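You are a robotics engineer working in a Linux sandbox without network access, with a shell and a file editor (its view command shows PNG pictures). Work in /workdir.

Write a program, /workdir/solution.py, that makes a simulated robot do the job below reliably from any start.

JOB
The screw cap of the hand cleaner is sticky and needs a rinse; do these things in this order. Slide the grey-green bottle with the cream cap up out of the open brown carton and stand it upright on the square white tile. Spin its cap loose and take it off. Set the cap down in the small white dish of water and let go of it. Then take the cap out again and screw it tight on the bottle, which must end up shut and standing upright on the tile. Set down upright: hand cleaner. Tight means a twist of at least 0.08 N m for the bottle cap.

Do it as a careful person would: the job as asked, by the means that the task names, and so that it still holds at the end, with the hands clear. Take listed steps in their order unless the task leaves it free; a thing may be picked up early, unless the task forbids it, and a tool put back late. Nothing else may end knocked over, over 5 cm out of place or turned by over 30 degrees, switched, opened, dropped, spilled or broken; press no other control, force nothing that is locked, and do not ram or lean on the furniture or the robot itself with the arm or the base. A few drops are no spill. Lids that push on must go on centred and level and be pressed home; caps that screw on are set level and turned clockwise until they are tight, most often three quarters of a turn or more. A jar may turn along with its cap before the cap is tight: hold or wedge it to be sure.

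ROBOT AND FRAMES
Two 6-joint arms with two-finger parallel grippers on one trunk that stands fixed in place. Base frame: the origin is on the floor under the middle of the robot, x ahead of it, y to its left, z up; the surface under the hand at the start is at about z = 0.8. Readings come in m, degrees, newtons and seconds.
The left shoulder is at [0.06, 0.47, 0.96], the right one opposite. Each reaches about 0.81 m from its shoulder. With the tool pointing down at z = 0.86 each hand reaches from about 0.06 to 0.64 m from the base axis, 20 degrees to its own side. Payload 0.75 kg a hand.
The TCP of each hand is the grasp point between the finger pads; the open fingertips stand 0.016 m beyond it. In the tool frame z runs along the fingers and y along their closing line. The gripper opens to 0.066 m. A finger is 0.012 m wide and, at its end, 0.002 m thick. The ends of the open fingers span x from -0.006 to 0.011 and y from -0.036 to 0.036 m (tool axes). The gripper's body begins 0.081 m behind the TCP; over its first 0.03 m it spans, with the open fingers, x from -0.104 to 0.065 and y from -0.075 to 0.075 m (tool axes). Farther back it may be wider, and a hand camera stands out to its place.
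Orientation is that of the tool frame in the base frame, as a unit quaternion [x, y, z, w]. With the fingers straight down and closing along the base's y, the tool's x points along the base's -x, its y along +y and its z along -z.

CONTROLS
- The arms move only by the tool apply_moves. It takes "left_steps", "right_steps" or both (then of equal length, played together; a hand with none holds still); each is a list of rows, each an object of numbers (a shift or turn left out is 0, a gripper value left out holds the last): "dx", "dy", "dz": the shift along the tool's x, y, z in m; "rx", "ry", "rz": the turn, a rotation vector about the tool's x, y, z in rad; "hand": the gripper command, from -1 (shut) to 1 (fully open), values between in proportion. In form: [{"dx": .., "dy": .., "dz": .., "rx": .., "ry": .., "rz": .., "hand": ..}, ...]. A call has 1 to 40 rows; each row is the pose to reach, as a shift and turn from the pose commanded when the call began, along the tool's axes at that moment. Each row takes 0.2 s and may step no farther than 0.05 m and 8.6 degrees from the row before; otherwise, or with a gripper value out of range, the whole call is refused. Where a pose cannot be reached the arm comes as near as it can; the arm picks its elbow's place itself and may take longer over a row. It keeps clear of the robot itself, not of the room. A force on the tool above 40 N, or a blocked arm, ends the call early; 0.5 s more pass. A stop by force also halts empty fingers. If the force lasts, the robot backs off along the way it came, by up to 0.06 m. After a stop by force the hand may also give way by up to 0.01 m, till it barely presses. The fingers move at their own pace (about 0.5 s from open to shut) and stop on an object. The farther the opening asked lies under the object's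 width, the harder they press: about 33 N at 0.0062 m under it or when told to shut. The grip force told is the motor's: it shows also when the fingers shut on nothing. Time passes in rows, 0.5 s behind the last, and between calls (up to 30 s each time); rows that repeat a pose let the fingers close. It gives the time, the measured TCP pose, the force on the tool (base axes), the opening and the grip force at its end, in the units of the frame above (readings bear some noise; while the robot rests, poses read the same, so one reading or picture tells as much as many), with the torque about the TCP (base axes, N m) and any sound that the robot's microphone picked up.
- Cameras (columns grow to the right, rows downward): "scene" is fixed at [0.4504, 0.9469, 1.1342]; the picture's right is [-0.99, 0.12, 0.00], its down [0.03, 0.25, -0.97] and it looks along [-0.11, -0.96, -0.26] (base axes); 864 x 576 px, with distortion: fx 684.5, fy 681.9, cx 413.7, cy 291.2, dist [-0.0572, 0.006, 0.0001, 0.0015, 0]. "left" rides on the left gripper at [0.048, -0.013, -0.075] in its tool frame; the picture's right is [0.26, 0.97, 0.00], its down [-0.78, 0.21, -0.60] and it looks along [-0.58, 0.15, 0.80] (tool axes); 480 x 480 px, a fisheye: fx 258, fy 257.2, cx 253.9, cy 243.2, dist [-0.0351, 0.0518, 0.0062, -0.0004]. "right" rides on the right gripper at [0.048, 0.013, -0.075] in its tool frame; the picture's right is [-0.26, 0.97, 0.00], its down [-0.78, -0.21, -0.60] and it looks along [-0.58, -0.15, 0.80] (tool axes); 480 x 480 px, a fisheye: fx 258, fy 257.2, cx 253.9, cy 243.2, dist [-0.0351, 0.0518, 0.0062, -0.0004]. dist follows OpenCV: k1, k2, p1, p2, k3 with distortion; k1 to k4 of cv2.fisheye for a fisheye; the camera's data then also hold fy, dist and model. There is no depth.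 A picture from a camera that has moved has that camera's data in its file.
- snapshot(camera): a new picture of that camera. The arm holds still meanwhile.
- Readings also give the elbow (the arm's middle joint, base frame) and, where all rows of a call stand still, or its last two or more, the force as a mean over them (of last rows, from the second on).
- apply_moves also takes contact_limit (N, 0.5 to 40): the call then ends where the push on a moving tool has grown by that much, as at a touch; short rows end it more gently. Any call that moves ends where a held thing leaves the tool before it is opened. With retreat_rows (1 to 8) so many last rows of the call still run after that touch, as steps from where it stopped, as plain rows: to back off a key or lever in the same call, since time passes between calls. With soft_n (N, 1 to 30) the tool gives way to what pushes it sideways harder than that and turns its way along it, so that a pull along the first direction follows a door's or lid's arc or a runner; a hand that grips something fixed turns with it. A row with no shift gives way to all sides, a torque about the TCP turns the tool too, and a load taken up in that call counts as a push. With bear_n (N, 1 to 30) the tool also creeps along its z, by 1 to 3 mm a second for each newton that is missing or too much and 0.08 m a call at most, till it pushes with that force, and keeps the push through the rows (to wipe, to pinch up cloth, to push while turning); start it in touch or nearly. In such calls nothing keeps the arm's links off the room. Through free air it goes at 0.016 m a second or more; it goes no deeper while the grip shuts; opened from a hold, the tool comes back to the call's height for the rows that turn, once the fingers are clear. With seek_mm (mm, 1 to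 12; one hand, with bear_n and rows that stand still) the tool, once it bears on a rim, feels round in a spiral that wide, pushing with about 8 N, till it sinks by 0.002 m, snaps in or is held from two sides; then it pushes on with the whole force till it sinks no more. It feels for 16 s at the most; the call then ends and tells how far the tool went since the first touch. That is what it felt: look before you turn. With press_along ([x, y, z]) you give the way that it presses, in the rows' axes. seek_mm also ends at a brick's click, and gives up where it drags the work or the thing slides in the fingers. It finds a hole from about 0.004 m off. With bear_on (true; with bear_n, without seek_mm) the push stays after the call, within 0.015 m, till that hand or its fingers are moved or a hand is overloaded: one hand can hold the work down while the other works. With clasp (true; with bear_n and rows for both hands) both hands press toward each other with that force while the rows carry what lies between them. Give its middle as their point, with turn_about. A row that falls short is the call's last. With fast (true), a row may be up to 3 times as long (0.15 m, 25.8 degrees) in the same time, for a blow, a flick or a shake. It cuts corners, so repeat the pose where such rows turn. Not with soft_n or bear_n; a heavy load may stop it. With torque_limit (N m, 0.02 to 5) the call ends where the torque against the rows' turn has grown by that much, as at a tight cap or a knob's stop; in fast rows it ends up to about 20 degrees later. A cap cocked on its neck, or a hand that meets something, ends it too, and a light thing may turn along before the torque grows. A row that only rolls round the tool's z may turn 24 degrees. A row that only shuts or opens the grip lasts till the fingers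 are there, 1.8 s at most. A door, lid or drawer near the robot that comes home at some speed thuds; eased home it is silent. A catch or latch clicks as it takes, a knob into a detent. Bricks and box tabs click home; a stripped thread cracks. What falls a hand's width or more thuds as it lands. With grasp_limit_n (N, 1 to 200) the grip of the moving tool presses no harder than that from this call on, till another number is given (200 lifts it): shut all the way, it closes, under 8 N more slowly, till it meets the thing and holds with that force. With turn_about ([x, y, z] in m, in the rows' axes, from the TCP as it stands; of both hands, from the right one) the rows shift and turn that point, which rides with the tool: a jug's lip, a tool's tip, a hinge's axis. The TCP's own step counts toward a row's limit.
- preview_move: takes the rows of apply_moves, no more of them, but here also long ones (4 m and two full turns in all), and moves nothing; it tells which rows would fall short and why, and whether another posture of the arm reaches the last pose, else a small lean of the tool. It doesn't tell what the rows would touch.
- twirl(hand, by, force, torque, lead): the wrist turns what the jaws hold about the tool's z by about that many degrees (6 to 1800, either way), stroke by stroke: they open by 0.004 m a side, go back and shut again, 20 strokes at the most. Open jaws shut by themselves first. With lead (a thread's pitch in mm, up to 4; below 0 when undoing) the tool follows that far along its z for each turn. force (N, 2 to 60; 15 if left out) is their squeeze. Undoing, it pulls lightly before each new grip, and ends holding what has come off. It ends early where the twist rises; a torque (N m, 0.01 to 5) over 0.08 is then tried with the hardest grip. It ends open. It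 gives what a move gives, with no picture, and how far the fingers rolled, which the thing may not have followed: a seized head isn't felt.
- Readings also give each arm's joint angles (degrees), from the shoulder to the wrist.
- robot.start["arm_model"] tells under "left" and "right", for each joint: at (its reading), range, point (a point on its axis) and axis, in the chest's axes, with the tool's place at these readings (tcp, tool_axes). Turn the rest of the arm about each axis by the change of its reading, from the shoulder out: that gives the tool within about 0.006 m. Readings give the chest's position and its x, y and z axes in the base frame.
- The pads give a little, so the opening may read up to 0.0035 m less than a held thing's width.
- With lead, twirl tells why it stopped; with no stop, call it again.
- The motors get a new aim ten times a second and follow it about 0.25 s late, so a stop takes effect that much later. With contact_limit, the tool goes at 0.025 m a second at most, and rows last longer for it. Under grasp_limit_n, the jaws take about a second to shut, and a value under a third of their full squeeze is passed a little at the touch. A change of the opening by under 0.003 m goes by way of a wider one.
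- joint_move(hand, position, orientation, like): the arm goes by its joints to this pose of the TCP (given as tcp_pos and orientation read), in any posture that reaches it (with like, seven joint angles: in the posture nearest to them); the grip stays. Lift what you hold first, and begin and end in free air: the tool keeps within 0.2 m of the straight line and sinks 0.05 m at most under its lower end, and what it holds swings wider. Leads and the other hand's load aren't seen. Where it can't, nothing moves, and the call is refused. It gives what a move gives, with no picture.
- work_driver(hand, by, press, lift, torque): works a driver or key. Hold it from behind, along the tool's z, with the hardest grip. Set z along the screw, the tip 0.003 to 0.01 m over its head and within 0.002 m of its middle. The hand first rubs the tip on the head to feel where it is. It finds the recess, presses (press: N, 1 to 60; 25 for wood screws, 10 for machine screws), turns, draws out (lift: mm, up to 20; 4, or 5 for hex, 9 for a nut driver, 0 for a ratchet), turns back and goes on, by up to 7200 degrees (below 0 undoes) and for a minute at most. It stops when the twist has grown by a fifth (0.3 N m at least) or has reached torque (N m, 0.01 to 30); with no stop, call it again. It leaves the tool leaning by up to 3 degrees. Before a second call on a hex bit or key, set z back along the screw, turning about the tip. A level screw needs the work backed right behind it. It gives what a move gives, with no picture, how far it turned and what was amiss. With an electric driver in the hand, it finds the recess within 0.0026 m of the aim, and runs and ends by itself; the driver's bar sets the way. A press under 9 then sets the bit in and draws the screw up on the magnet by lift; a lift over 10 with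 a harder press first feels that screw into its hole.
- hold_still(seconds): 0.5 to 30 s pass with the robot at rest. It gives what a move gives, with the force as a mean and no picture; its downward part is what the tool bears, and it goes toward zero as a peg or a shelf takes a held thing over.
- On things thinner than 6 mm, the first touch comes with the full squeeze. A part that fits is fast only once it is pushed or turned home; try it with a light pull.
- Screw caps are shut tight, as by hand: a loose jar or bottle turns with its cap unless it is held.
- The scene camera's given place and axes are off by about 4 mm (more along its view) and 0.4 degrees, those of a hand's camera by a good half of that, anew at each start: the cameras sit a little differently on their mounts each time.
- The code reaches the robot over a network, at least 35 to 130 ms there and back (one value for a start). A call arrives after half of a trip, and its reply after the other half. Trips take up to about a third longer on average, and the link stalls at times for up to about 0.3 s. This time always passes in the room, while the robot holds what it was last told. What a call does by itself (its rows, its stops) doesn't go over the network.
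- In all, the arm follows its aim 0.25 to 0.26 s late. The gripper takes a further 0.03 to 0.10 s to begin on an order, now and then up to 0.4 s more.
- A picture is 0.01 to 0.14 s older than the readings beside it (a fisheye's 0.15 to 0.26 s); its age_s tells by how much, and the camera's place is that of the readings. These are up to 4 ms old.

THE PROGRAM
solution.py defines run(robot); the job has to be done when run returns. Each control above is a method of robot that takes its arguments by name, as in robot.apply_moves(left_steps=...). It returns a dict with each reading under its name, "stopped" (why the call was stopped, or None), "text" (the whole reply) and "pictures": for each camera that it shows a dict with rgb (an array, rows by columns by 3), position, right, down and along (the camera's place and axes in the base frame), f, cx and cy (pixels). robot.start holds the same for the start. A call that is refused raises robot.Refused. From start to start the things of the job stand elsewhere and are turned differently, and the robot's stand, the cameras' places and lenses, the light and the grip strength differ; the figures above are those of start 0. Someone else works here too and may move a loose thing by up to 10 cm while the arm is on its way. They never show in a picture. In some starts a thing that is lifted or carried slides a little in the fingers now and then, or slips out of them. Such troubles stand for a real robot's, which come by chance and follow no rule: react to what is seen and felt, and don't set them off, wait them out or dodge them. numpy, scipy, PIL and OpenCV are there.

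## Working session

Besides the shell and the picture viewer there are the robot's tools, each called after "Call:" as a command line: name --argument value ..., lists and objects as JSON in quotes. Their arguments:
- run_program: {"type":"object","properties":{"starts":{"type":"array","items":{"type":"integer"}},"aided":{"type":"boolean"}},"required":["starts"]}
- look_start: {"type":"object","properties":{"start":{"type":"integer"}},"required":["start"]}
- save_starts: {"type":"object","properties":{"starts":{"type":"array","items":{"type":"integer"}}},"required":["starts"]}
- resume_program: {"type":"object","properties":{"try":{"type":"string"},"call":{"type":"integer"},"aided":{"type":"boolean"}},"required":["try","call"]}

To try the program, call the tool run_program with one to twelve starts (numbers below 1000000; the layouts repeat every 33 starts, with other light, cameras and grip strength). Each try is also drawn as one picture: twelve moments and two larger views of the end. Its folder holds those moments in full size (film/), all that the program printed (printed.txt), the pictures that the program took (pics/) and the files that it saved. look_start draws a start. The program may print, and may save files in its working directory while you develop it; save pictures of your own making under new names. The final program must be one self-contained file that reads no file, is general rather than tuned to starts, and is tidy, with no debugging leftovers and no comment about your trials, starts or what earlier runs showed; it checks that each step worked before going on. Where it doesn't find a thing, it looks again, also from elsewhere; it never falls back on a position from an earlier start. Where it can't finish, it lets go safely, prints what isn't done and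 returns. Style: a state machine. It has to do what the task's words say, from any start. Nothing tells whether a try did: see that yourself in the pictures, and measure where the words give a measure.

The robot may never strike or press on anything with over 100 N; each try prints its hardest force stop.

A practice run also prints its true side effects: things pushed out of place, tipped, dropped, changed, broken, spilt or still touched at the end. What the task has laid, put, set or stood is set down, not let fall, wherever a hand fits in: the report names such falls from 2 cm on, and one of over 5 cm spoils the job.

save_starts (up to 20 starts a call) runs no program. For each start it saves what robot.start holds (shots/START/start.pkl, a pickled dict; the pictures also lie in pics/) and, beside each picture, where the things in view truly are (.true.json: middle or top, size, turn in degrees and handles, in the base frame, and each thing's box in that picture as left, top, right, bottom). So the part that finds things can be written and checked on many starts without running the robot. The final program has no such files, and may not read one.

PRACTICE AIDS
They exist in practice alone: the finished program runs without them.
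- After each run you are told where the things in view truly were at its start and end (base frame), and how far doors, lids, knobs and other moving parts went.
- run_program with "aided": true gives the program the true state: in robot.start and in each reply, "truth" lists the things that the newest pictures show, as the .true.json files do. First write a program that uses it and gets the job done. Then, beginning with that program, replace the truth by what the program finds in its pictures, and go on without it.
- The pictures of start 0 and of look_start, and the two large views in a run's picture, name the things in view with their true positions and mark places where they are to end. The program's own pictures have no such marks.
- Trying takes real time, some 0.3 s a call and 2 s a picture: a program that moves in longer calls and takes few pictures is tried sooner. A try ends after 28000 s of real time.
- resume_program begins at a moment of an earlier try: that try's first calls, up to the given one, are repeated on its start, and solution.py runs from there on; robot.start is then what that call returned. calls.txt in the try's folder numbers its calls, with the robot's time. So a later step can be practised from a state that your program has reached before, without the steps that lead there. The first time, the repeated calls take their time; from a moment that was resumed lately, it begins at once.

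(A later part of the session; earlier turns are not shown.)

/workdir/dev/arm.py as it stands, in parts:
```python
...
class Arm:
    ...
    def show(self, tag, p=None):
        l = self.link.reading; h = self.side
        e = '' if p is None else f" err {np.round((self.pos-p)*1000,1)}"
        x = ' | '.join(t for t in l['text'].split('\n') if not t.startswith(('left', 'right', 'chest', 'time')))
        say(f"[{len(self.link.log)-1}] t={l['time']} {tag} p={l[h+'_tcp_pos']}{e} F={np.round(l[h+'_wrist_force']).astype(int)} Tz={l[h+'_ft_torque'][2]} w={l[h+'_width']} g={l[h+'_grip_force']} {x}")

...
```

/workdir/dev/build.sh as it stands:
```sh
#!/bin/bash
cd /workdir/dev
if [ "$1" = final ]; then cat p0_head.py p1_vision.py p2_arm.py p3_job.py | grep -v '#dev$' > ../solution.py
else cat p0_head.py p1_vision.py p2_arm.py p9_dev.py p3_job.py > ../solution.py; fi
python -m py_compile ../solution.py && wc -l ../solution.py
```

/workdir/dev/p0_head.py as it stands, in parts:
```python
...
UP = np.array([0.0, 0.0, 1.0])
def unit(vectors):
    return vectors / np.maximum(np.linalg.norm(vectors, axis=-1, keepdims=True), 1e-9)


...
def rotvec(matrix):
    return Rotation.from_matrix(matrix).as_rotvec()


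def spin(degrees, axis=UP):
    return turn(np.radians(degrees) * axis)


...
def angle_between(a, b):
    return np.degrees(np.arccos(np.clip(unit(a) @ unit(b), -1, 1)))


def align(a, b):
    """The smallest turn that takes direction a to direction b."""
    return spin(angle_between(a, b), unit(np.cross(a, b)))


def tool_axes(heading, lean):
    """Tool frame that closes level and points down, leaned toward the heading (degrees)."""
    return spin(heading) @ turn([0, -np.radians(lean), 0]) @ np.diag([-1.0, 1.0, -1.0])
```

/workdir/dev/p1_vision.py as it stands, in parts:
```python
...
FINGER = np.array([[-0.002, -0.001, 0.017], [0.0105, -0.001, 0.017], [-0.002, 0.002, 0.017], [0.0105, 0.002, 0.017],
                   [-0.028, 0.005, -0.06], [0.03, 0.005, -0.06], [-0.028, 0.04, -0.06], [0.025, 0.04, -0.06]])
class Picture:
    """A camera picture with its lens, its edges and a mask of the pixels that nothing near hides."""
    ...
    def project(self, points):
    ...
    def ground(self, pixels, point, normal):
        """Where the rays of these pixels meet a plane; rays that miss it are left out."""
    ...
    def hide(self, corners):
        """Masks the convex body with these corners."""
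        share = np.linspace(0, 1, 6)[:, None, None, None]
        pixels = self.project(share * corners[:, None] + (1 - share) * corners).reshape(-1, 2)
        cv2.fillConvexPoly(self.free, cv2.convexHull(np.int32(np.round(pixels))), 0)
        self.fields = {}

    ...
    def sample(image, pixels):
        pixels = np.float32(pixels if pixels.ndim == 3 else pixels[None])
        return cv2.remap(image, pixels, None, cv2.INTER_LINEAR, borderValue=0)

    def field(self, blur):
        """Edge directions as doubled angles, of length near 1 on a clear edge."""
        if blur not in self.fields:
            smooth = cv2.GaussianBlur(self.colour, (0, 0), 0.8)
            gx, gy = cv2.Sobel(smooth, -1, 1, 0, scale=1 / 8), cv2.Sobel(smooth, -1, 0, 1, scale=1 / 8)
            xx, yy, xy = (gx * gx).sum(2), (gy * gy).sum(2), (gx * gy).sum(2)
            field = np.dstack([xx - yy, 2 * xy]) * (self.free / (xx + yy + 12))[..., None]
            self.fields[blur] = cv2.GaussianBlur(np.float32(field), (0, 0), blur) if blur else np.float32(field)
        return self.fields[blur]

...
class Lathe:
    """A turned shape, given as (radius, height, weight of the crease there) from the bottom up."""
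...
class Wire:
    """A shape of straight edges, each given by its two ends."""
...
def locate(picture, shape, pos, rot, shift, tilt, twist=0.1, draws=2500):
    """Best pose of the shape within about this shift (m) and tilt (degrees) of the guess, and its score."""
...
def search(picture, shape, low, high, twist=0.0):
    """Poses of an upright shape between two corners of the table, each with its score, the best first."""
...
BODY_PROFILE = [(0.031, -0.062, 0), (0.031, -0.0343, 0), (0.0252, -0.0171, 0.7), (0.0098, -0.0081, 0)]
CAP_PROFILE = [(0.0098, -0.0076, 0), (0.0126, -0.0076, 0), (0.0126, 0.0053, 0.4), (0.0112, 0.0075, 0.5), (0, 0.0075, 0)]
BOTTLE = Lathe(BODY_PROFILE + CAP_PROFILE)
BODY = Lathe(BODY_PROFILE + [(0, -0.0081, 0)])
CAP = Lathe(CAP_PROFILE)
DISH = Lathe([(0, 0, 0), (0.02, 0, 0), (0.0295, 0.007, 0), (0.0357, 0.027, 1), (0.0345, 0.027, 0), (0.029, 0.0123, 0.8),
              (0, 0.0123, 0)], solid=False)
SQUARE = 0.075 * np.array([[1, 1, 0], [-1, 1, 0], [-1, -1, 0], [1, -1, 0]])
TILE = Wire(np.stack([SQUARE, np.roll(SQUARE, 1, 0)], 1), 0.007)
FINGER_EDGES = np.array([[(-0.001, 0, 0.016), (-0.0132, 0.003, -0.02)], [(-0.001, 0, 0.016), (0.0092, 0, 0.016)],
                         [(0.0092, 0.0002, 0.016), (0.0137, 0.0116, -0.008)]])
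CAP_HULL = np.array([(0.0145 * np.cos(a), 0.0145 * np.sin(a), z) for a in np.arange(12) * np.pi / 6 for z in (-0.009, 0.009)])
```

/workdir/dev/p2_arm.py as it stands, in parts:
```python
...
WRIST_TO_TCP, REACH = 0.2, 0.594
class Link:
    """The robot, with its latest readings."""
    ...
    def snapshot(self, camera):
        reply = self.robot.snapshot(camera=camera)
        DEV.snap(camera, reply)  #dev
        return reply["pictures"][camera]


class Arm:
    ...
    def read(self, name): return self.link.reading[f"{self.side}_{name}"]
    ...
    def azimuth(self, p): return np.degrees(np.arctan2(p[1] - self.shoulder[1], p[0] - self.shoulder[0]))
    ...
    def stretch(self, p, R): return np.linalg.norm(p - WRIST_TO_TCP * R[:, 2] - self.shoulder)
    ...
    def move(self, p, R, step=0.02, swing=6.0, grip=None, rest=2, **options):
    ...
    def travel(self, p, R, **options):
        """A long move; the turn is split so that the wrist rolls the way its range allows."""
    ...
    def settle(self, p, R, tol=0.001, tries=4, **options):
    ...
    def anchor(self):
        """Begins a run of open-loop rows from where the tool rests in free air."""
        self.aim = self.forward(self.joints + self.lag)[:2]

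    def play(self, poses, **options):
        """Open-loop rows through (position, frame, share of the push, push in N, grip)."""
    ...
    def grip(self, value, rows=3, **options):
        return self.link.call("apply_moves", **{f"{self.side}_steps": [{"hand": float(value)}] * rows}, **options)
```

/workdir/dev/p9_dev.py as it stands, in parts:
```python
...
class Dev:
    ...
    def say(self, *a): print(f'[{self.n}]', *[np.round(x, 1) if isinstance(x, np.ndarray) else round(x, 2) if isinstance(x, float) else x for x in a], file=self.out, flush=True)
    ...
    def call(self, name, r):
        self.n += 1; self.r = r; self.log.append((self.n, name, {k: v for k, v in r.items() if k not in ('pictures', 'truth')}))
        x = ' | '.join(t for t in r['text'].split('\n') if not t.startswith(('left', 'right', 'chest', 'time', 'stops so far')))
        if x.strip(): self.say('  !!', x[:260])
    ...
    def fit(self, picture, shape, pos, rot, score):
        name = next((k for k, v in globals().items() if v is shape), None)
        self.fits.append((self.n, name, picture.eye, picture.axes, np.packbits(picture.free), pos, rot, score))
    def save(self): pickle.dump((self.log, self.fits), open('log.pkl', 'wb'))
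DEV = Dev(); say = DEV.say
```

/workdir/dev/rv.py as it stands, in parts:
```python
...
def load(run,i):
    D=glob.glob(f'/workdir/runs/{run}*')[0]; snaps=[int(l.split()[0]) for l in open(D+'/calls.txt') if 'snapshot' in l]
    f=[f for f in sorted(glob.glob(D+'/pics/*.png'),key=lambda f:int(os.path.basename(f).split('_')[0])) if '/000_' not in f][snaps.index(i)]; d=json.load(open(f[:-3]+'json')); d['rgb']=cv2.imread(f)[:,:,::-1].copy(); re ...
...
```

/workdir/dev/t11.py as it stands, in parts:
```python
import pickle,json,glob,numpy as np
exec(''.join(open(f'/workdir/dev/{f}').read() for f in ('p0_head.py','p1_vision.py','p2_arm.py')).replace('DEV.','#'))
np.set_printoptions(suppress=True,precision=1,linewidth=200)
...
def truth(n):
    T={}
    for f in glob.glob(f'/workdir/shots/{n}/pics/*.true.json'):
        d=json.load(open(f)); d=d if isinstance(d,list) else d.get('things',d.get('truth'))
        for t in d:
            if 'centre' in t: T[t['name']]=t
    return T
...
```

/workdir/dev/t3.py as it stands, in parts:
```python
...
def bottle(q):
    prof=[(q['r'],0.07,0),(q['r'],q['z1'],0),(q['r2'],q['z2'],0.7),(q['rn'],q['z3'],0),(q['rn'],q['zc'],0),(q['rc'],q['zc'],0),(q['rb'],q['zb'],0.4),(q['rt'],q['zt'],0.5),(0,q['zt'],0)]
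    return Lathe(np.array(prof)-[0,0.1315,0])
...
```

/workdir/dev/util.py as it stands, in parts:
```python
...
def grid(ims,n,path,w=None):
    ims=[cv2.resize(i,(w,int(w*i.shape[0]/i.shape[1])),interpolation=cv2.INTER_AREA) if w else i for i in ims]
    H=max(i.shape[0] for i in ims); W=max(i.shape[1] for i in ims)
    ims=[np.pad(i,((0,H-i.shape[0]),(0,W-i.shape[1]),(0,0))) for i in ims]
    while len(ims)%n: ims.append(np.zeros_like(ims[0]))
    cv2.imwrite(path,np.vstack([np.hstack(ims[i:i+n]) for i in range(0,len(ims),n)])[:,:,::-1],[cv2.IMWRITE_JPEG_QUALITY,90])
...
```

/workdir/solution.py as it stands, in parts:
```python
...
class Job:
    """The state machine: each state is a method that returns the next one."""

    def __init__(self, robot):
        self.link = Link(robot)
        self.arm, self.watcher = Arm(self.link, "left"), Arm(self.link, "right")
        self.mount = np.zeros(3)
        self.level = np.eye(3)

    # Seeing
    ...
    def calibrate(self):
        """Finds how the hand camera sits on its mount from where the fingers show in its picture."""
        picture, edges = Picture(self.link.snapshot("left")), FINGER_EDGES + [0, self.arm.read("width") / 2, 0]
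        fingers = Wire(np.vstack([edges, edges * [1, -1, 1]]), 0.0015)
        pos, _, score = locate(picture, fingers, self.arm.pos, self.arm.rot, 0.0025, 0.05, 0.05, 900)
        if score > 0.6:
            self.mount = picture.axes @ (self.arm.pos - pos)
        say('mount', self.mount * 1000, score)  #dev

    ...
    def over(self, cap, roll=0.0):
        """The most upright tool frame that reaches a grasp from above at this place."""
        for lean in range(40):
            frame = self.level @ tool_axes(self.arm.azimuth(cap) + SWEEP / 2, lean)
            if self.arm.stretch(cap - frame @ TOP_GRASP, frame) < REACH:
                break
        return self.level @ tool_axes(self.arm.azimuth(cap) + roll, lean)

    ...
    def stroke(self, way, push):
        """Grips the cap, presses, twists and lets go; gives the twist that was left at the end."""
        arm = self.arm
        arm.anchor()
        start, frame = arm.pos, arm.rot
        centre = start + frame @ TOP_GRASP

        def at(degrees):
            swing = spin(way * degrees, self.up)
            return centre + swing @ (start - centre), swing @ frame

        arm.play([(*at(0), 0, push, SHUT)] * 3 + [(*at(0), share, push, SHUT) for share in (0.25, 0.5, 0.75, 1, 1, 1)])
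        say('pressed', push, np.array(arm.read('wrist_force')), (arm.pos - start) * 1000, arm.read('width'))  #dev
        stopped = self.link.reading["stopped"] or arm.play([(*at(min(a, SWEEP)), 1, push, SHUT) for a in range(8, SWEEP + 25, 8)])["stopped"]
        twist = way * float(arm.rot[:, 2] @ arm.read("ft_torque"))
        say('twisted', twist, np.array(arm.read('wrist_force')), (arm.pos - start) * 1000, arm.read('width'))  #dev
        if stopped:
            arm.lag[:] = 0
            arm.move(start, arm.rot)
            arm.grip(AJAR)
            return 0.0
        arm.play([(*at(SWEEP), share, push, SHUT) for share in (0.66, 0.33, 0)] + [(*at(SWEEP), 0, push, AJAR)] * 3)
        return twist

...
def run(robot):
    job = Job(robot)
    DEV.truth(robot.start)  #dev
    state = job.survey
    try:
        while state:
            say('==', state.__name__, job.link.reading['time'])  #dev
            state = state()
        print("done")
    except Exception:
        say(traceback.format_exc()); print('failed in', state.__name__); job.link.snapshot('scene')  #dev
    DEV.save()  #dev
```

```bash
cd /workdir/dev && cp p3_job.py old_p3_job_v1.py && python - <<'EOF'
import re
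s=open('p1_vision.py').read()
s=s.replace('''    def field(self, blur):''','''    def shade(self, points):
        """Median colour at those of the points that show."""
        pixels = self.project(points)
        shown = self.sample(self.free, pixels)[0] > 0
        return np.median(self.sample(self.rgb, pixels)[0][shown], axis=0) if shown.any() else np.zeros(3)

    def field(self, blur):''')
s=s.replace('''CAP = Lathe(CAP_PROFILE)
''','''CAP = Lathe(CAP_PROFILE)
CAP_TOP = Lathe([(0.0126, -0.002, 0), (0.0126, 0.001, 0)] + CAP_PROFILE[2:])
''')
s+='''BOTTLE_HULL = np.array([(r * np.cos(a), r * np.sin(a), z) for a in np.arange(12) * np.pi / 6
                        for r, z in ((0.035, -0.135), (0.035, -0.025), (0.015, 0.009))])
'''
open('p1_vision.py','w').write(s)
s=open('p9_dev.py').read()
s=s.replace("if not t.startswith(('left', 'right', 'chest', 'time', 'stops so far'))","if not t.startswith(('left_', 'right_', 'chest', 'time', 'stops so far'))")
open('p9_dev.py','w').write(s)
EOF
python - <<'EOF'
import pickle
log,fits=pickle.load(open('/workdir/runs/014_start10/log.pkl','rb'))
for n,name,r in log:
    if 'text' in r and 'reach' in r['text']: print(n,r['text']); break
EOF
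cat /workdir/runs/013_start30/out.txt | tail -30 | cut -c1-200
```

```text
7 time: 14.6
left_tcp_pos: [0.4414, 0.0655, 1.0156]
left_orientation: [0.317, 0.798, -0.2, 0.472]
left_wrist_force: [-7.1, 8.9, 3.9]
left_ft_torque: [0.2, 0.07, 0.31]
left_width: 0.0659
left_grip_force: 0.0
left_joint angles: [47.6, 10.3, 0.0, 106.3, -54.5, 3.2, 57.2]
left_elbow: [0.1359, 0.3872, 1.245]
left hand out of reach, approached as far as the arm can: row 12 (row 12: the arm can't take that pose from this posture; short by 0.008 m and 2.0 degrees)
right_tcp_pos: [0.2796, -0.1817, 1.1528]
right_orientation: [-0.458, 0.834, 0.148, 0.268]
right_wrist_force: [4.1, 5.4, 3.3]
right_ft_torque: [-0.26, 0.09, -0.02]
right_width: 0.0659
right_grip_force: 0.1
right_joint angles: [50.4, -20.4, 0.0, 100.2, 4.6, 64.9, -7.8]
right_elbow: [0.0289, -0.5068, 1.262]
left joints allow a turn about the tool's z of: [260.0, -130.0]
chest position: [0.0001, -0.0001, 0.9599]
chest axes: [[1.0, 0.0, 0.0], [0.0, 1.0, 0.0], [0.0, 0.0, 1.0]]
   [34] back: bottle ([0.452, 0.121, 0.871], 70.0, 0) cap ([0.452, 0.121, 0.938], 70.0, 0) cap-tcp [24 -8 73] w 0.0659
   [35] back: bottle ([0.452, 0.121, 0.871], 70.0, 0) cap ([0.452, 0.121, 0.938], 70.0, 0) cap-tcp [24 -8 73] w 0.0659
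   [38] above: bottle ([0.452, 0.121, 0.871], 70.0, 0) cap ([0.452, 0.121, 0.938], 70.0, 0) cap-tcp [ 2  1 74] w 0.0659
   [41] above: bottle ([0.452, 0.121, 0.871], 70.0, 0) cap ([0.452, 0.121, 0.938], 70.0, 0) cap-tcp [-1  0 36] w 0.0659
lean 0
   [45] regrasp: bottle ([0.452, 0.121, 0.871], 70.0, 0) cap ([0.452, 0.121, 0.938], 70.0, 0) cap-tcp [0 1 9] w 0.0382
[46] t=51.6 turned p=[0.4466, 0.1178, 0.9448] F=[-2  1 -1] Tz=0.08 w=0.0238 g=33.3 stops so far: 1, the hardest at 40 N | stopped in row 16 (left hand): the force on the tool passed its limit at 40 N 
   [48] stroke: bottle ([0.449, 0.114, 0.871], 113.0, 0) cap ([0.449, 0.114, 0.938], 114.0, 0) cap-tcp [ 1  2 29] w 0.0378
   [52] regrasp: bottle ([0.449, 0.114, 0.871], 113.0, 0) cap ([0.449, 0.114, 0.938], 114.0, 0) cap-tcp [0 0 9] w 0.0378
[53] t=63.1 turned p=[0.4478, 0.1148, 0.9454] F=[-13  11   6] Tz=-0.19 w=0.0238 g=32.7 stops so far: 1, the hardest at 40 N
   [55] stroke: bottle ([0.45, 0.116, 0.871], 178.0, 0) cap ([0.45, 0.116, 0.938], 180.0, 0) cap-tcp [-1  2  7] w 0.0385
   [58] regrasp: bottle ([0.45, 0.116, 0.871], 178.0, 0) cap ([0.45, 0.116, 0.938], 180.0, 0) cap-tcp [ 0 -1 11] w 0.0385
[59] t=73.5 turned p=[0.4492, 0.1168, 0.9478] F=[-15  14   4] Tz=-0.12 w=0.0234 g=33.0 stops so far: 1, the hardest at 40 N
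   [61] stroke: bottle ([0.451, 0.118, 0.871], -118.0, 0) cap ([0.451, 0.118, 0.938], -116.0, 0) cap-tcp [-1  2 11] w 0.0382
   [64] regrasp: bottle ([0.451, 0.118, 0.871], -118.0, 0) cap ([0.451, 0.118, 0.938], -116.0, 0) cap-tcp [ 1  0 11] w 0.0382
[65] t=84.0 turned p=[0.4504, 0.1179, 0.9478] F=[-4  3 10] Tz=-0.17 w=0.0238 g=33.3 stops so far: 1, the hardest at 40 N
   [67] stroke: bottle ([0.452, 0.119, 0.871], -57.0, 0) cap ([0.452, 0.119, 0.938], -54.0, 0) cap-tcp [-2  0  8] w 0.0378
   [71] regrasp: bottle ([0.452, 0.119, 0.871], -57.0, 0) cap ([0.452, 0.119, 0.938], -54.0, 0) cap-tcp [-1  0  8] w 0.0378
[72] t=95.8 turned p=[0.4498, 0.1205, 0.9454] F=[-9  7  8] Tz=-0.05 w=0.023 g=33.1 stops so far: 1, the hardest at 40 N
   [74] stroke: bottle ([0.452, 0.121, 0.871], -33.0, 0) cap ([0.452, 0.121, 0.938], 8.0, 0) cap-tcp [-2  1  8] w 0.0382
   [78] regrasp: bottle ([0.452, 0.121, 0.871], -33.0, 0) cap ([0.452, 0.121, 0.938], 8.0, 0) cap-tcp [ 0 -1 10] w 0.0382
[79] t=107.8 turned p=[0.4518, 0.1203, 0.9475] F=[ 0  1 12] Tz=-0.05 w=0.0238 g=32.8 stops so far: 1, the hardest at 40 N
   [81] stroke: bottle ([0.453, 0.122, 0.871], -33.0, 0) cap ([0.453, 0.122, 0.939], 69.0, 0) cap-tcp [-1  2 10] w 0.0374
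   [85] regrasp: bottle ([0.453, 0.122, 0.871], -33.0, 0) cap ([0.453, 0.122, 0.939], 69.0, 0) cap-tcp [-1  0  8] w 0.0374
[86] t=119.6 turned p=[0.449, 0.1224, 0.946] F=[-14  11   6] Tz=-0.02 w=0.0234 g=33.1 stops so far: 1, the hardest at 40 N
   [88] stroke: bottle ([0.452, 0.123, 0.871], -32.0, 0) cap ([0.452, 0.123, 0.939], 133.0, 0) cap-tcp [-2  1  7] w 0.0385
   [93] regrasp: bottle ([0.452, 0.123, 0.871], -32.0, 0) cap ([0.452, 0.123, 0.939], 133.0, 0) cap-tcp [-2  0  8] w 0.0385
   [95] shut: bottle ([0.452, 0.123, 0.871], -33.0, 1) cap ([0.453, 0.123, 0.94], 132.0, 1) cap-tcp [-3  2  7] w 0.0238
   [97] capup: bottle ([0.452, 0.123, 0.891], -33.0, 1) cap ([0.452, 0.124, 0.96], 132.0, 1) cap-tcp [-3  2  7] w 0.0238
!!CAP not off
```

```bash
cd /workdir/dev && cat > t12.py <<'EOF'
import pickle,json,glob,numpy as np
exec(''.join(open(f'/workdir/dev/{f}').read() for f in ('p0_head.py','p1_vision.py')))
np.set_printoptions(suppress=True,precision=0,linewidth=200)
g=np.array([(x,y,0) for x in np.linspace(-.06,.06,7) for y in np.linspace(-.06,.06,7)])
ring=TILE.points*1.25
for n in range(33):
    st=pickle.load(open(f'/workdir/shots/{n}/start.pkl','rb')); T={}
    for f in glob.glob(f'/workdir/shots/{n}/pics/*.true.json'):
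        d=json.load(open(f)); d=d if isinstance(d,list) else d.get('things',d.get('truth'))
        for t in d:
            if 'centre' in t: T[t['name']]=t
    t=T['baking tile']; R=spin(t['yaw']); c=np.array(t['centre'])+[0,0,0.003]; out=[]
    for cam in ('scene','left','right'):
        p=Picture(st['pictures'][cam]); out+=[p.shade(g@R.T+c),p.shade(ring@R.T+c),'|']
    print(n,*out)
EOF
python t12.py
```

```text
0 [244. 238. 221.] [170. 152. 118.] | [227. 231. 229.] [222. 214. 175.] | [254. 254. 254.] [76. 67. 49.] |
1 [211. 197. 172.] [143. 128. 101.] | [230. 234. 228.] [185. 170. 140.] | [254. 254. 253.] [249. 244. 235.] |
2 [247. 235. 207.] [165. 147. 109.] | [229. 215. 167.] [230. 215. 168.] | [0. 0. 0.] [0. 0. 0.] |
3 [239. 230. 203.] [149. 133. 102.] | [255. 255. 252.] [231. 202. 158.] | [254. 254. 254.] [254. 229. 178.] |
4 [237. 219. 189.] [143. 125.  97.] | [255. 249. 240.] [192. 170. 133.] | [214. 199. 161.] [64. 57. 45.] |
5 [233. 219. 184.] [128. 118.  75.] | [255. 255. 255.] [208. 191. 152.] | [0. 0. 0.] [0. 0. 0.] |
6 [233. 227. 204.] [155. 144. 113.] | [255. 255. 255.] [221. 209. 172.] | [51. 44. 34.] [56. 48. 35.] |
7 [243. 224. 197.] [152. 133. 102.] | [252. 255. 255.] [190. 188. 159.] | [247. 240. 239.] [122. 111.  90.] |
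8 [250. 252. 227.] [161. 154. 120.] | [254. 254. 254.] [223. 199. 152.] | [39. 33. 23.] [53. 47. 37.] |
9 [243. 246. 224.] [165. 160. 129.] | [226. 239. 245.] [203. 202. 167.] | [72. 68. 55.] [74. 70. 56.] |
10 [250. 254. 253.] [189. 176. 139.] | [243. 229. 181.] [236. 222. 175.] | [63. 52. 40.] [55. 46. 34.] |
11 [209. 206. 184.] [112. 102.  79.] | [200. 197. 187.] [129. 113.  83.] | [49. 41. 30.] [44. 38. 26.] |
12 [254. 254. 251.] [190. 172. 136.] | [252. 244. 233.] [203. 179. 138.] | [239. 235. 234.] [187. 167. 135.] |
13 [222. 223. 212.] [164. 151. 121.] | [255. 255. 253.] [214. 195. 157.] | [249. 251. 245.] [55. 49. 40.] |
14 [253. 252. 236.] [161. 150. 122.] | [254. 255. 255.] [252. 235. 195.] | [63. 56. 44.] [76. 70. 56.] |
15 [255. 247. 223.] [174. 155. 124.] | [255. 255. 255.] [255. 247. 205.] | [52. 51. 45.] [53. 51. 46.] |
16 [255. 253. 239.] [234. 215. 167.] | [245. 249. 252.] [198. 185. 148.] | [42. 37. 28.] [55. 48. 39.] |
17 [249. 234. 201.] [149. 132. 100.] | [255. 255. 255.] [233. 210. 167.] | [255. 255. 254.] [229. 210. 167.] |
18 [244. 228. 196.] [163. 144. 109.] | [255. 245. 236.] [175. 150. 115.] | [56. 48. 36.] [62. 52. 40.] |
19 [207. 198. 170.] [137. 124.  94.] | [254. 254. 254.] [222. 203. 160.] | [54. 47. 35.] [87. 64. 43.] |
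20 [239. 220. 193.] [163. 141. 111.] | [254. 248. 237.] [200. 173. 136.] | [0. 0. 0.] [0. 0. 0.] |
21 [254. 254. 240.] [173. 158. 121.] | [255. 255. 255.] [223. 205. 165.] | [41. 37. 29.] [57. 51. 34.] |
22 [235. 237. 216.] [161. 150. 115.] | [125. 117. 100.] [233. 220. 175.] | [222. 218. 216.] [89. 80. 62.] |
23 [254. 253. 237.] [177. 160. 121.] | [255. 255. 255.] [230. 216. 174.] | [58. 51. 39.] [59. 51. 37.] |
24 [248. 238. 206.] [180. 167. 132.] | [249. 254. 254.] [191. 181. 144.] | [0. 0. 0.] [0. 0. 0.] |
25 [220. 203. 176.] [132. 116.  91.] | [255. 254. 247.] [192. 171. 136.] | [253. 255. 254.] [208. 192. 159.] |
26 [237. 235. 214.] [154. 140. 110.] | [232. 230. 226.] [194. 173. 133.] | [0. 0. 0.] [0. 0. 0.] |
27 [229. 220. 194.] [150. 139. 108.] | [212. 215. 212.] [180. 166. 130.] | [48. 39. 30.] [52. 44. 32.] |
28 [81. 71. 46.] [171. 154. 125.] | [241. 235. 215.] [173. 155. 118.] | [0. 0. 0.] [0. 0. 0.] |
29 [237. 230. 203.] [157. 143. 110.] | [242. 236. 226.] [187. 165. 130.] | [251. 254. 254.] [67. 62. 51.] |
30 [137. 127.  98.] [180. 167. 133.] | [254. 254. 254.] [226. 210. 165.] | [0. 0. 0.] [0. 0. 0.] |
31 [254. 244. 214.] [175. 156. 120.] | [254. 254. 254.] [180. 172. 143.] | [39. 34. 25.] [86. 79. 60.] |
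32 [253. 246. 217.] [170. 154. 122.] | [254. 250. 233.] [176. 164. 134.] | [222. 225. 219.] [65. 62. 52.] |
```

```bash
cd /workdir/dev && python - <<'EOF'
from util import *
ims=[cv2.imread(f'/workdir/shots/{n}/pics/000_scene.png')[:,:,::-1] for n in (28,30,14,10,22,2)]
grid(ims,3,'/workdir/v/a.jpg',w=600)
EOF
```

```text
(no output)
```

View /workdir/v/a.jpg

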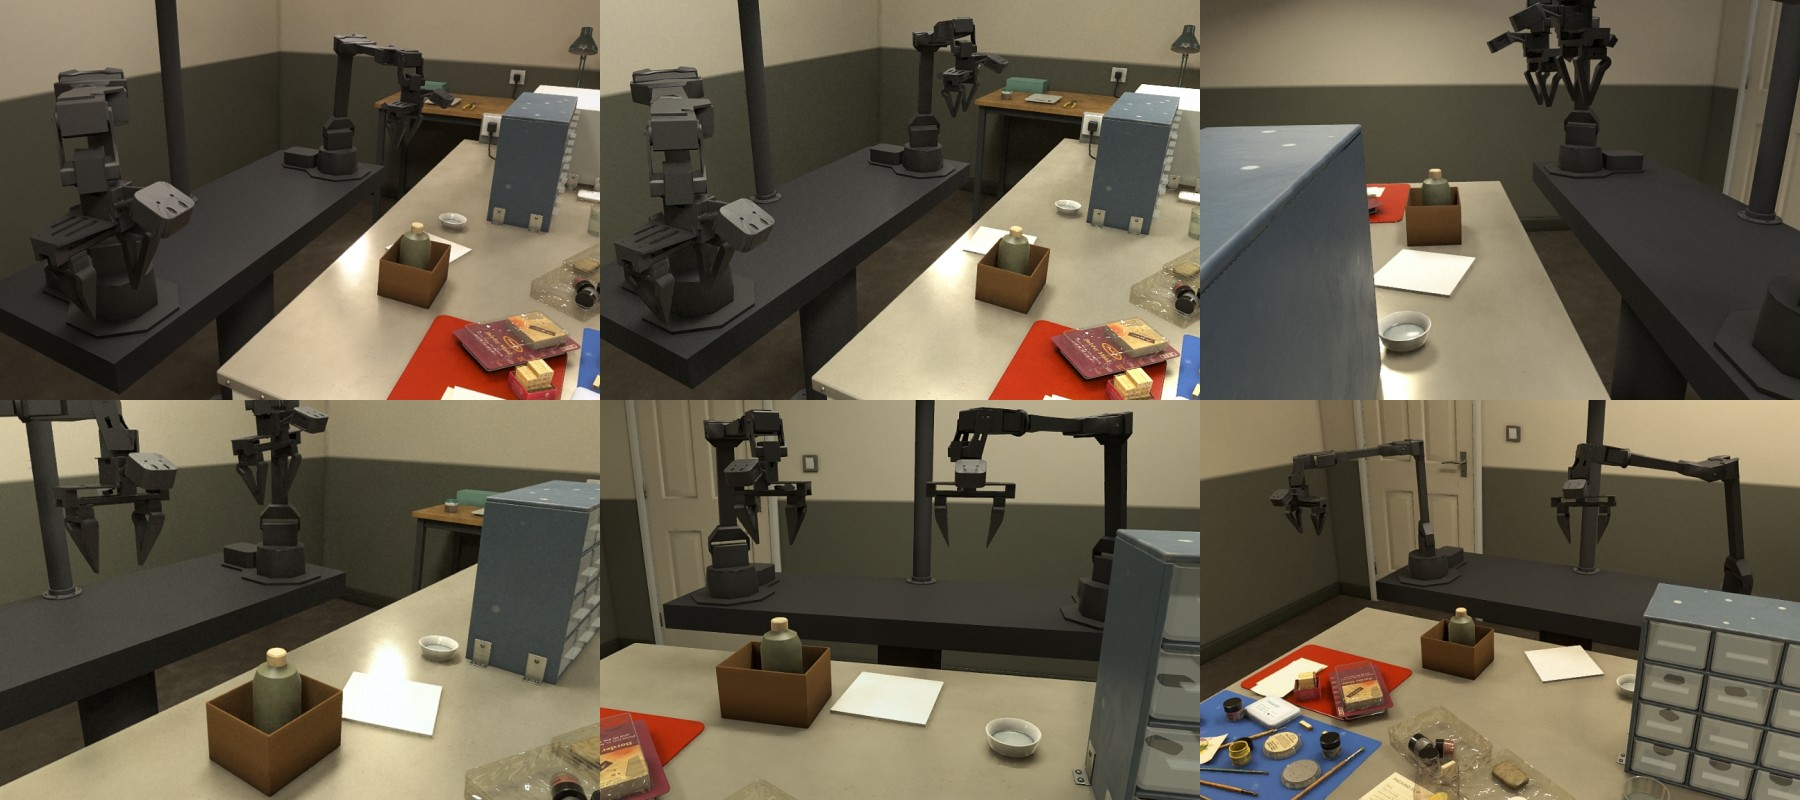

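```bash
cd /workdir/dev && python - <<'EOF'
s=open('p1_vision.py').read()
s=s.replace('''CAP = Lathe(CAP_PROFILE)
''','''WHOLE_BODY = Lathe([(0, -0.132, 0), (0.029, -0.132, 0), (0.031, -0.13, 0)] + BODY_PROFILE[1:] + [(0, -0.0081, 0)])
CAP = Lathe(CAP_PROFILE)
''')
open('p1_vision.py','w').write(s)
EOF
cat > p3_job.py <<'EOF'

TABLE, TILE_TOP, CAP_IN_CARTON, CAP_OVER_FOOT, CAP_OVER_DISH_FOOT = 0.8, 0.806, 0.936, 0.132, 0.0115
WORK_AREA = (0.28, -0.28), (0.7, 0.56)
LOOKOUTS = [((0.36, 0.26, 1.1), -8, 18), ((0.34, 0.14, 1.1), -25, 18), ((0.33, 0.37, 1.06), 10, 12)]
WATCH_POSTS = [((0.28, -0.18, 1.15), 58, 35), ((0.3, -0.1, 1.2), 62, 25)]
SIDE_GRASP, TOP_GRASP = np.array([0.005, 0.0, 0.009]), np.array([0.0008, 0.0, 0.012])
OPEN, AJAR, NARROW, SHUT = 1.0, 0.15, 0.0, -1.0
LIFT, SWEEP = 0.105, 72
GRIPPER = np.array([(x, y, z) for xs, ys, zs in (((-0.027, 0, 0.027), (-0.05, 0.05), (-0.05,)),
                                                 ((-0.02, 0.02), (-0.075, -0.05, -0.025, 0.025, 0.05, 0.075), (-0.07, -0.095)),
                                                 ((0.04, 0.063), (-0.025, 0.0), (-0.07, -0.092)),
                                                 ((-0.06, -0.08, -0.1, -0.122), (-0.025, 0.025), (-0.09, -0.13)))
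                    for x in xs for y in ys for z in zs])


class Trouble(Exception):
    """A step did not work out."""


def require(condition, complaint):
    if not condition:
        raise Trouble(complaint)


class Job:
    """The state machine: each state is a method that returns the next one."""

    def __init__(self, robot):
        self.link = Link(robot)
        self.arm, self.watcher = Arm(self.link, "left"), Arm(self.link, "right")
        self.mount, self.level = np.zeros(3), np.eye(3)
        self.load = None
        self.stood = self.opened = self.rinsed = self.shut = False

    # Seeing

    def view(self, arm=None):
        arm = arm or self.arm
        picture = Picture(self.link.snapshot(arm.side), self.mount if arm is self.arm else np.zeros(3))
        for side in (1, -1):
            picture.hide((FINGER + [0, arm.read("width") / 2, 0]) * [1, side, 1] @ arm.rot.T + arm.pos)
        return picture

    def calibrate(self):
        """Finds how the hand camera sits on its mount from where the fingers show in its picture."""
        picture, edges = Picture(self.link.snapshot("left")), FINGER_EDGES + [0, self.arm.read("width") / 2, 0]
        fingers = Wire(np.vstack([edges, edges * [1, -1, 1]]), 0.0015)
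        pos, _, score = locate(picture, fingers, self.arm.pos, self.arm.rot, 0.0025, 0.05, 0.05, 900)
        if score > 0.6:
            self.mount = picture.axes @ (self.arm.pos - pos)
        say('mount', self.mount * 1000, score)  #dev

    def views(self, cameras):
        """Pictures by these cameras, from one place after another."""
        for camera in cameras:
            if camera == "scene":
                yield Picture(self.link.snapshot(camera))
                continue
            arm, places = (self.arm, LOOKOUTS) if camera == "left" else (self.watcher, WATCH_POSTS)
            for place, heading, lean in places:
                if np.linalg.norm(arm.pos - place) > 0.02:
                    arm.travel(np.array(place), tool_axes(heading, lean), step=0.03)
                yield self.view(arm)

    def track(self, picture, shape, pos, rot, shift, tilt, least=0.45):
        pos, rot, score = locate(picture, shape, pos, rot, shift, tilt, draws=600 if np.max(shift) < 0.005 else 3000)
        DEV.fit(picture, shape, pos, rot, score)  #dev
        say('  see', DEV.fits[-1][1], score, 'at', pos * 1000, 'tilt', np.degrees(rotvec(align(UP, rot[:, 2])))[:2], 'in hand', self.in_hand(pos) * 1000, DEV.state())  #dev
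        require(score > least, "lost sight of what the hand works on")
        return pos, rot

    def scan(self, picture, shape, height, least):
        fits = search(picture, shape, (*WORK_AREA[0], height), (*WORK_AREA[1], height), 45 * (shape is TILE))
        if shape is TILE:
            fits = [(pos, rot, score) for pos, rot, score in fits
                    if picture.shade(0.7 * TILE.points @ rot.T + pos)[2] > max(120, 1.05 * picture.shade(1.25 * TILE.points @ rot.T + pos)[2])]
        if fits: DEV.fit(picture, shape, *fits[0]); say('  scan', DEV.fits[-1][1], np.array([f[2] * 10 for f in fits]), fits[0][0] * 1000, {k: t['centre'] for k, t in DEV.T.items() if k in ('tile', 'dish', 'cap')})  #dev
        return fits[0][:2] if fits and fits[0][2] > least else None

    def find(self, name, cameras, shape, height, least):
        for picture in self.views(cameras):
            found = self.scan(picture, shape, height, least)
            if found:
                return (*found, picture)
        raise Trouble(f"cannot find the {name}")

    def see_parts(self, shift=0.003):
        """Finds the cap and the bottle under it apart from one another; gives the cap's offset from its tight place."""
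        picture = self.view()
        self.cap, rot = self.track(picture, CAP, self.cap, self.level, shift, 0.3, 0.35)
        picture.hide(CAP_HULL @ rot.T + self.cap)
        self.bottle, _ = self.track(picture, BODY, self.bottle, self.level, shift, 0.3, 0.35)
        say('  gap', (self.cap - self.bottle) @ self.level * 1000)  #dev
        return (self.cap - self.bottle) @ self.level

    # Hand

    def in_hand(self, point):
        return self.arm.rot.T @ (point - self.arm.pos)

    def holding(self):
        return 0.018 < self.arm.read("width") < 0.028

    @property
    def up(self):
        return self.level[:, 2]

    @property
    def carried(self):
        return self.arm.pos + self.arm.rot @ self.held

    def over(self, cap, roll=0.0):
        """The most upright tool frame that reaches a grasp from above at this place."""
        for lean in range(40):
            frame = self.level @ tool_axes(self.arm.azimuth(cap) + SWEEP / 2, lean)
            if self.arm.stretch(cap - frame @ TOP_GRASP, frame) < REACH:
                break
        return self.level @ tool_axes(self.arm.azimuth(cap) + roll, lean)

    def beside(self, cap):
        """A leaning tool frame that can lift the bottle from here, turned aside so that the wrist stays bent."""
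        for lean in range(36, 72):
            frame = self.level @ tool_axes(self.arm.azimuth(cap) + 12, lean)
            if self.arm.stretch(cap + LIFT * self.up - frame @ SIDE_GRASP, frame) < REACH:
                break
        return frame

    def centre_on_cap(self, frame):
        for _ in range(5):
            self.arm.settle(self.cap - frame @ TOP_GRASP, frame, tries=3, swing=8, grip=AJAR)
            gap = self.see_parts()
            if np.linalg.norm((self.in_hand(self.cap) - TOP_GRASP) * [1, 0.7, 0.6]) < 0.0014:
                break
        return gap

    def stroke(self, way, push):
        """Grips the cap, presses, twists and lets go; gives the twist that was left at the end."""
        arm = self.arm
        arm.anchor()
        start, frame = arm.pos, arm.rot
        centre = start + frame @ TOP_GRASP

        def at(degrees):
            swing = spin(way * degrees, self.up)
            return centre + swing @ (start - centre), swing @ frame

        arm.play([(*at(0), 0, push, SHUT)] * 3 + [(*at(0), share, push, SHUT) for share in (0.25, 0.5, 0.75, 1, 1, 1)])
        say('pressed', push, np.array(arm.read('wrist_force')), (arm.pos - start) * 1000, arm.read('width') * 1000)  #dev
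        stopped = self.link.reading["stopped"] or arm.play([(*at(min(a, SWEEP)), 1, push, SHUT) for a in range(8, SWEEP + 25, 8)])["stopped"]
        twist = way * float(arm.rot[:, 2] @ arm.read("ft_torque"))
        say('twisted', twist, np.array(arm.read('wrist_force')), (arm.pos - start) * 1000, arm.read('width') * 1000)  #dev
        if stopped:
            arm.lag[:] = 0
            arm.move(start, arm.rot)
            arm.grip(AJAR)
            return 0.0
        arm.play([(*at(SWEEP), share, push, SHUT) for share in (0.66, 0.33, 0)] + [(*at(SWEEP), 0, push, AJAR)] * 3)
        return twist

    # States

    def prepare(self):
        place, heading, lean = LOOKOUTS[0]
        self.arm.travel(np.array(place), tool_axes(heading, lean), step=0.03, grip=OPEN)
        self.calibrate()
        return self.find_bottle

    def find_bottle(self):
        self.bottle = self.find("bottle", ("scene", "left", "right"), BODY if self.opened else BOTTLE, CAP_IN_CARTON, 0.5)[0]
        self.bottle[2], self.level = CAP_IN_CARTON, np.eye(3)
        return self.face_bottle if self.stood else self.pick_bottle

    def pick_bottle(self):
        arm, rot = self.arm, np.eye(3)
        self.tile = self.find("tile", ("right", "left", "scene"), TILE, TILE_TOP, 0.6)[0]
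        for back, rise, shift, tilt in [(0.13, 0.02, 0.02, 3), (0.05, 0.005, 0.008, 2), (0.015, 0, 0.005, 1)] + [(0, 0, 0.004, 1)] * 4:
            frame = self.beside(self.bottle)
            goal = self.bottle - frame @ (SIDE_GRASP + [0, 0, back]) + rise * UP
            arm.travel(goal, frame, grip=OPEN)
            arm.settle(goal, frame, tries=1 if back else 3)
            self.bottle, rot = self.track(self.view(), BOTTLE, self.bottle, rot, shift, tilt)
            self.level = align(UP, rot[:, 2])
            if not back and np.linalg.norm((self.in_hand(self.bottle) - SIDE_GRASP) * [1, 0.5, 0.7]) < 0.002:
                break
        self.held = self.in_hand(self.bottle) * [1, 0, 1]
        arm.grip(SHUT)
        require(self.holding(), "the fingers missed the bottle")
        self.load = BOTTLE
        start, frame = arm.pos, arm.rot
        for rise in (0.03, LIFT + 0.005):
            arm.move(start + rise * self.up, frame, step=0.012)
            say('lift', arm.read('width') * 1000, (arm.pos - start) * 1000)  #dev
            require(self.holding(), "the bottle slipped out of the fingers")
        require((arm.pos - start) @ self.up > LIFT - 0.012, "the bottle did not come up")
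        return self.stand_bottle

    def stand_bottle(self):
        arm = self.arm
        centre, rot = self.track(self.view(), BOTTLE, self.carried, self.level, 0.004, 2)
        self.held, upright = self.in_hand(centre), align(rot[:, 2], self.up) @ arm.rot
        outward = (self.tile - arm.shoulder) * [1, 1, 0]
        inset = -unit(outward) * np.clip(np.linalg.norm(outward) - 0.52, 0, 0.025)
        spot = np.r_[(self.tile + inset)[:2], self.bottle[2] + 0.002]
        frame = spin(arm.azimuth(spot) + 25 - arm.heading(upright)) @ upright
        arm.move(spot - frame @ self.held + LIFT * UP, frame, step=0.015)
        for rise in (0.05, 0.03, 0.03, 0.03):
            require(self.holding(), "the bottle slipped out of the fingers")
            arm.move(spot - frame @ self.held + rise * UP, frame, step=0.015)
            tile, rot, picture = self.find("tile", ("right", "scene"), TILE, TILE_TOP, 0.55)
            centre, _ = self.track(picture, WHOLE_BODY, self.carried + (tile - self.tile) * UP, align(UP, rot[:, 2]), 0.02, 2, 0.35)
            miss = (tile + inset - centre) @ align(UP, rot[:, 2]) * [1, 1, 0]
            say('miss', miss * 1000, 'true', 'tile' in DEV.T and (np.subtract(DEV.T['tile']['centre'], DEV.T['bottle']['centre']) + inset) * 1000)  #dev
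            spot[:2] = (self.carried + miss)[:2]
            if rise < 0.04 and np.linalg.norm(miss) < 0.015:
                break
        for rise in (0.012, 0.003, -0.003, -0.009, -0.015):
            before = arm.pos[2]
            arm.move(spot - frame @ self.held + rise * UP, frame, step=0.008)
            self.view(); say('down', rise, (self.carried - spot) * 1000, np.array(arm.read('wrist_force')), DEV.state())  #dev
            require(self.holding(), "the bottle slipped out of the fingers")
            if rise < 0 and before - arm.pos[2] < 0.003:
                break
        self.bottle = self.carried
        arm.grip(OPEN)
        self.load, self.stood = None, True
        arm.move(arm.pos - 0.06 * arm.rot[:, 2] + 0.03 * UP, arm.rot)
        return self.face_bottle

    def face_bottle(self):
        arm, rot = self.arm, np.eye(3)
        self.level = np.eye(3)
        for rise, shift, tilt in ((0.07, 0.015, 3), (0.03, 0.006, 2), (0.015, 0.004, 1)):
            frame = self.over(self.bottle + rise * self.up)
            goal = self.bottle + rise * self.up - frame @ TOP_GRASP
            arm.travel(goal, frame)
            arm.settle(goal, frame, tries=1)
            picture = self.view()
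            self.bottle, rot = self.track(picture, BOTTLE, self.bottle, rot, shift, tilt)
            self.level = align(UP, rot[:, 2])
            if rise == 0.07: picture.hide(BOTTLE_HULL @ rot.T + self.bottle); t = self.scan(picture, TILE, TILE_TOP, 0.4); t and say('on tile', (self.bottle - 0.132 * self.up - t[0]) @ t[1] * 1000, np.degrees(rotvec(align(UP, t[1][:, 2]))))  #dev
        self.cap = self.bottle.copy()
        return self.tighten if self.rinsed else self.unscrew

    def unscrew(self):
        arm, free, push = self.arm, 0, 10
        for _ in range(14):
            self.centre_on_cap(self.over(self.bottle + 0.004 * UP, -SWEEP / 2))
            if self.stroke(1, 4 if free else push) < 0.1:
                free += SWEEP
            else:
                free, push = 0, min(push + 3, 19)
            if free >= 430:
                break
        self.centre_on_cap(self.over(self.bottle + 0.016 * UP))
        self.held = self.in_hand(self.cap) * [1, 0, 1]
        arm.grip(SHUT)
        start, self.grasp_frame = arm.pos, arm.rot
        arm.move(start + 0.012 * self.up, arm.rot, step=0.005)
        self.cap = self.carried
        if self.see_parts(0.006)[2] < 0.007:
            arm.move(start, arm.rot, step=0.005)
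            raise Trouble("the cap did not come off")
        self.load, self.opened, self.held = CAP, True, self.in_hand(self.cap)
        frame = self.over(self.bottle + 0.05 * UP)
        arm.move(self.bottle + 0.05 * UP - frame @ self.held, frame)
        return self.find_dish

    def find_dish(self):
        arm = self.arm
        self.dish = self.find("dish", ("left", "scene", "right"), DISH, TABLE, 0.66)[0]
        outward = unit((self.dish - arm.shoulder) * [1, 1, 0])
        self.porch = np.r_[(self.dish - 0.09 * outward)[:2], self.bottle[2] + 0.06]
        arm.travel(self.porch, arm.frame(self.dish, 30))
        picture = self.view()
        picture.hide(CAP_HULL * 1.2 @ arm.rot.T + self.carried)
        self.dish, rot = self.track(picture, DISH, self.dish, np.eye(3), 0.015, 2, 0.55)
        red, green, blue = np.moveaxis(picture.rgb + 10, -1, 0)
        blueness, light = np.log(blue / red), green > np.percentile(green, 60)
        walls = cv2.morphologyEx(np.uint8(blueness > np.median(blueness[light & (green < 245)]) + 0.3) * picture.free, cv2.MORPH_OPEN, np.ones((7, 7)))
        walls = picture.ground(np.argwhere(walls[::3, ::3])[:, ::-1] * 3.0, self.dish, rot[:, 2]) - self.dish
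        distance = np.linalg.norm(walls, axis=1)
        walls = walls[(distance > 0.045) & (distance < 0.25), :2]
        lean = angle_between(-self.grasp_frame[:, 2], self.up)
        self.dish_level = spin(arm.azimuth(self.dish) - arm.azimuth(self.bottle)) @ self.level @ spin(arm.azimuth(self.bottle) - arm.azimuth(self.dish))

        def room(roll):
            body = (GRIPPER - self.held) @ tool_axes(arm.azimuth(self.dish) + roll, lean).T
            gaps = np.linalg.norm(body[:, :2] + (self.dish - self.bottle)[:2], axis=1) - 0.035
            return min(0.035, gaps.min(), np.linalg.norm(body[:, None, :2] - walls, axis=2).min(initial=1)) - 3e-5 * abs(roll)

        roll = max(range(-150, 151, 5), key=room)
        self.dish_frame = self.dish_level @ tool_axes(arm.azimuth(self.dish) + roll, lean)
        say('room', roll, room(roll) * 1000, len(walls), len(walls) and walls[np.linalg.norm(walls, axis=1).argmin()] * 1000, 'carton' in DEV.T and (np.add(DEV.T['carton']['centre'][:2], [0.07, 0.445]) - DEV.T['dish']['centre'][:2]) * 1000)  #dev
        self.porch = np.r_[(self.dish - 0.09 * outward)[:2], self.porch[2]]
        arm.travel(self.porch, self.dish_frame)
        return self.dip_cap

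    def dip_cap(self):
        arm, frame, up = self.arm, self.dish_frame, self.dish_level[:, 2]
        for rise, shift in ((0.15, 0.012), (0.07, 0.008), (0.03, 0.004), (0.008, 0.004)):
            goal = self.dish + (CAP_OVER_DISH_FOOT + rise) * up - frame @ self.held
            arm.move(goal, frame)
            arm.settle(goal, frame, tol=0.0015, tries=2)
            require(self.holding(), "the cap slipped out of the fingers")
            picture = self.view()
            picture.hide(CAP_HULL @ self.dish_level.T + self.carried)
            self.dish, _ = self.track(picture, DISH, self.dish, self.dish_level, shift, 0.7, 0.35)
        arm.move(self.dish + (CAP_OVER_DISH_FOOT - 0.001) * up - frame @ self.held, frame, step=0.004)
        self.cap = self.carried
        self.view(); say('dipped', (self.cap - self.dish) * 1000, DEV.state())  #dev
        arm.grip(NARROW)
        self.load, self.rinsed = None, True
        arm.move(arm.pos + 0.04 * up, frame, step=0.01)
        return self.fetch_cap

    def fetch_cap(self):
        arm, frame, up = self.arm, self.dish_frame, self.dish_level[:, 2]
        for rise in (None, 0.015, 0, 0, 0):
            if rise is not None:
                arm.settle(self.cap + rise * up - frame @ TOP_GRASP, frame, tries=3)
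            self.cap, _ = self.track(self.view(), CAP_TOP, self.cap, self.dish_level, np.array([0.004, 0.004, 0.0004]), 0.3, 0.35)
            if rise == 0 and np.linalg.norm((self.in_hand(self.cap) - TOP_GRASP) * [1, 0.5, 0.6]) < 0.0014:
                break
        self.held = self.in_hand(self.cap) * [1, 0, 1]
        arm.grip(SHUT)
        arm.move(arm.pos + 0.04 * up, frame, step=0.01)
        require(self.holding(), "the fingers missed the cap")
        self.load = CAP
        arm.move(arm.pos + (self.porch[2] - arm.pos[2]) * up, frame)
        arm.move(self.porch, frame)
        return self.seat_cap

    def seat_cap(self):
        arm = self.arm
        frame = self.over(self.bottle + 0.05 * UP)
        arm.travel(self.bottle + 0.05 * UP - frame @ self.held, frame)
        frame = self.over(self.bottle + 0.016 * UP)
        for rise, shift in [(0.03, 0.01), (0.018, 0.005)] + [(0.015, 0.003)] * 8:
            arm.settle(self.bottle + rise * self.up - frame @ self.held, frame, tol=0.0006, tries=3)
            require(self.holding(), "the cap slipped out of the fingers")
            picture = self.view()
            self.cap, rot = self.track(picture, CAP, self.carried, arm.rot @ frame.T @ self.level, 0.003, 0.5, 0.35)
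            self.held = self.in_hand(self.cap)
            picture.hide(CAP_HULL @ rot.T + self.cap)
            self.bottle, _ = self.track(picture, BODY, self.bottle, self.level, shift, 0.3, 0.35)
            gap = (self.cap - self.bottle) @ self.level
            say('  gap', gap * 1000)  #dev
            if rise < 0.016 and np.hypot(*gap[:2]) < 0.0009:
                break
        arm.move(arm.pos + (0.002 - gap[2]) * self.up, arm.rot, step=0.003)
        self.cap = self.carried
        self.see_parts()
        self.stroke(-1, 5)
        self.load, self.opened = None, False
        return self.tighten

    def tighten(self):
        tight = 0
        for count in range(12):
            gap = self.centre_on_cap(self.over(self.bottle + 0.004 * UP, SWEEP / 2))
            home = gap[2] < 0.0008
            tight += self.stroke(-1, 14 if home else 5) > 0.13 and home
            if tight == 2:
                break
        require(tight == 2, "the cap did not get tight")
        self.shut = True
        self.arm.grip(OPEN)
        frame = self.over(self.bottle + 0.04 * UP)
        self.arm.move(self.bottle + 0.04 * self.up - frame @ TOP_GRASP, frame)
        self.see_parts()
        return None


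def run(robot):
    job = Job(robot)
    DEV.truth(robot.start)  #dev
    state = job.prepare
    try:
        while state:
            say('==', state.__name__, job.link.reading['time'])  #dev
            state = state()
        print("done")
    except Exception as e:
        say(traceback.format_exc()); print('failed in', state.__name__, e); job.link.snapshot('scene'); job.link.snapshot('left'); say(DEV.state())  #dev
    DEV.save()  #dev
EOF
./build.sh
```

```text
799 ../solution.py
```

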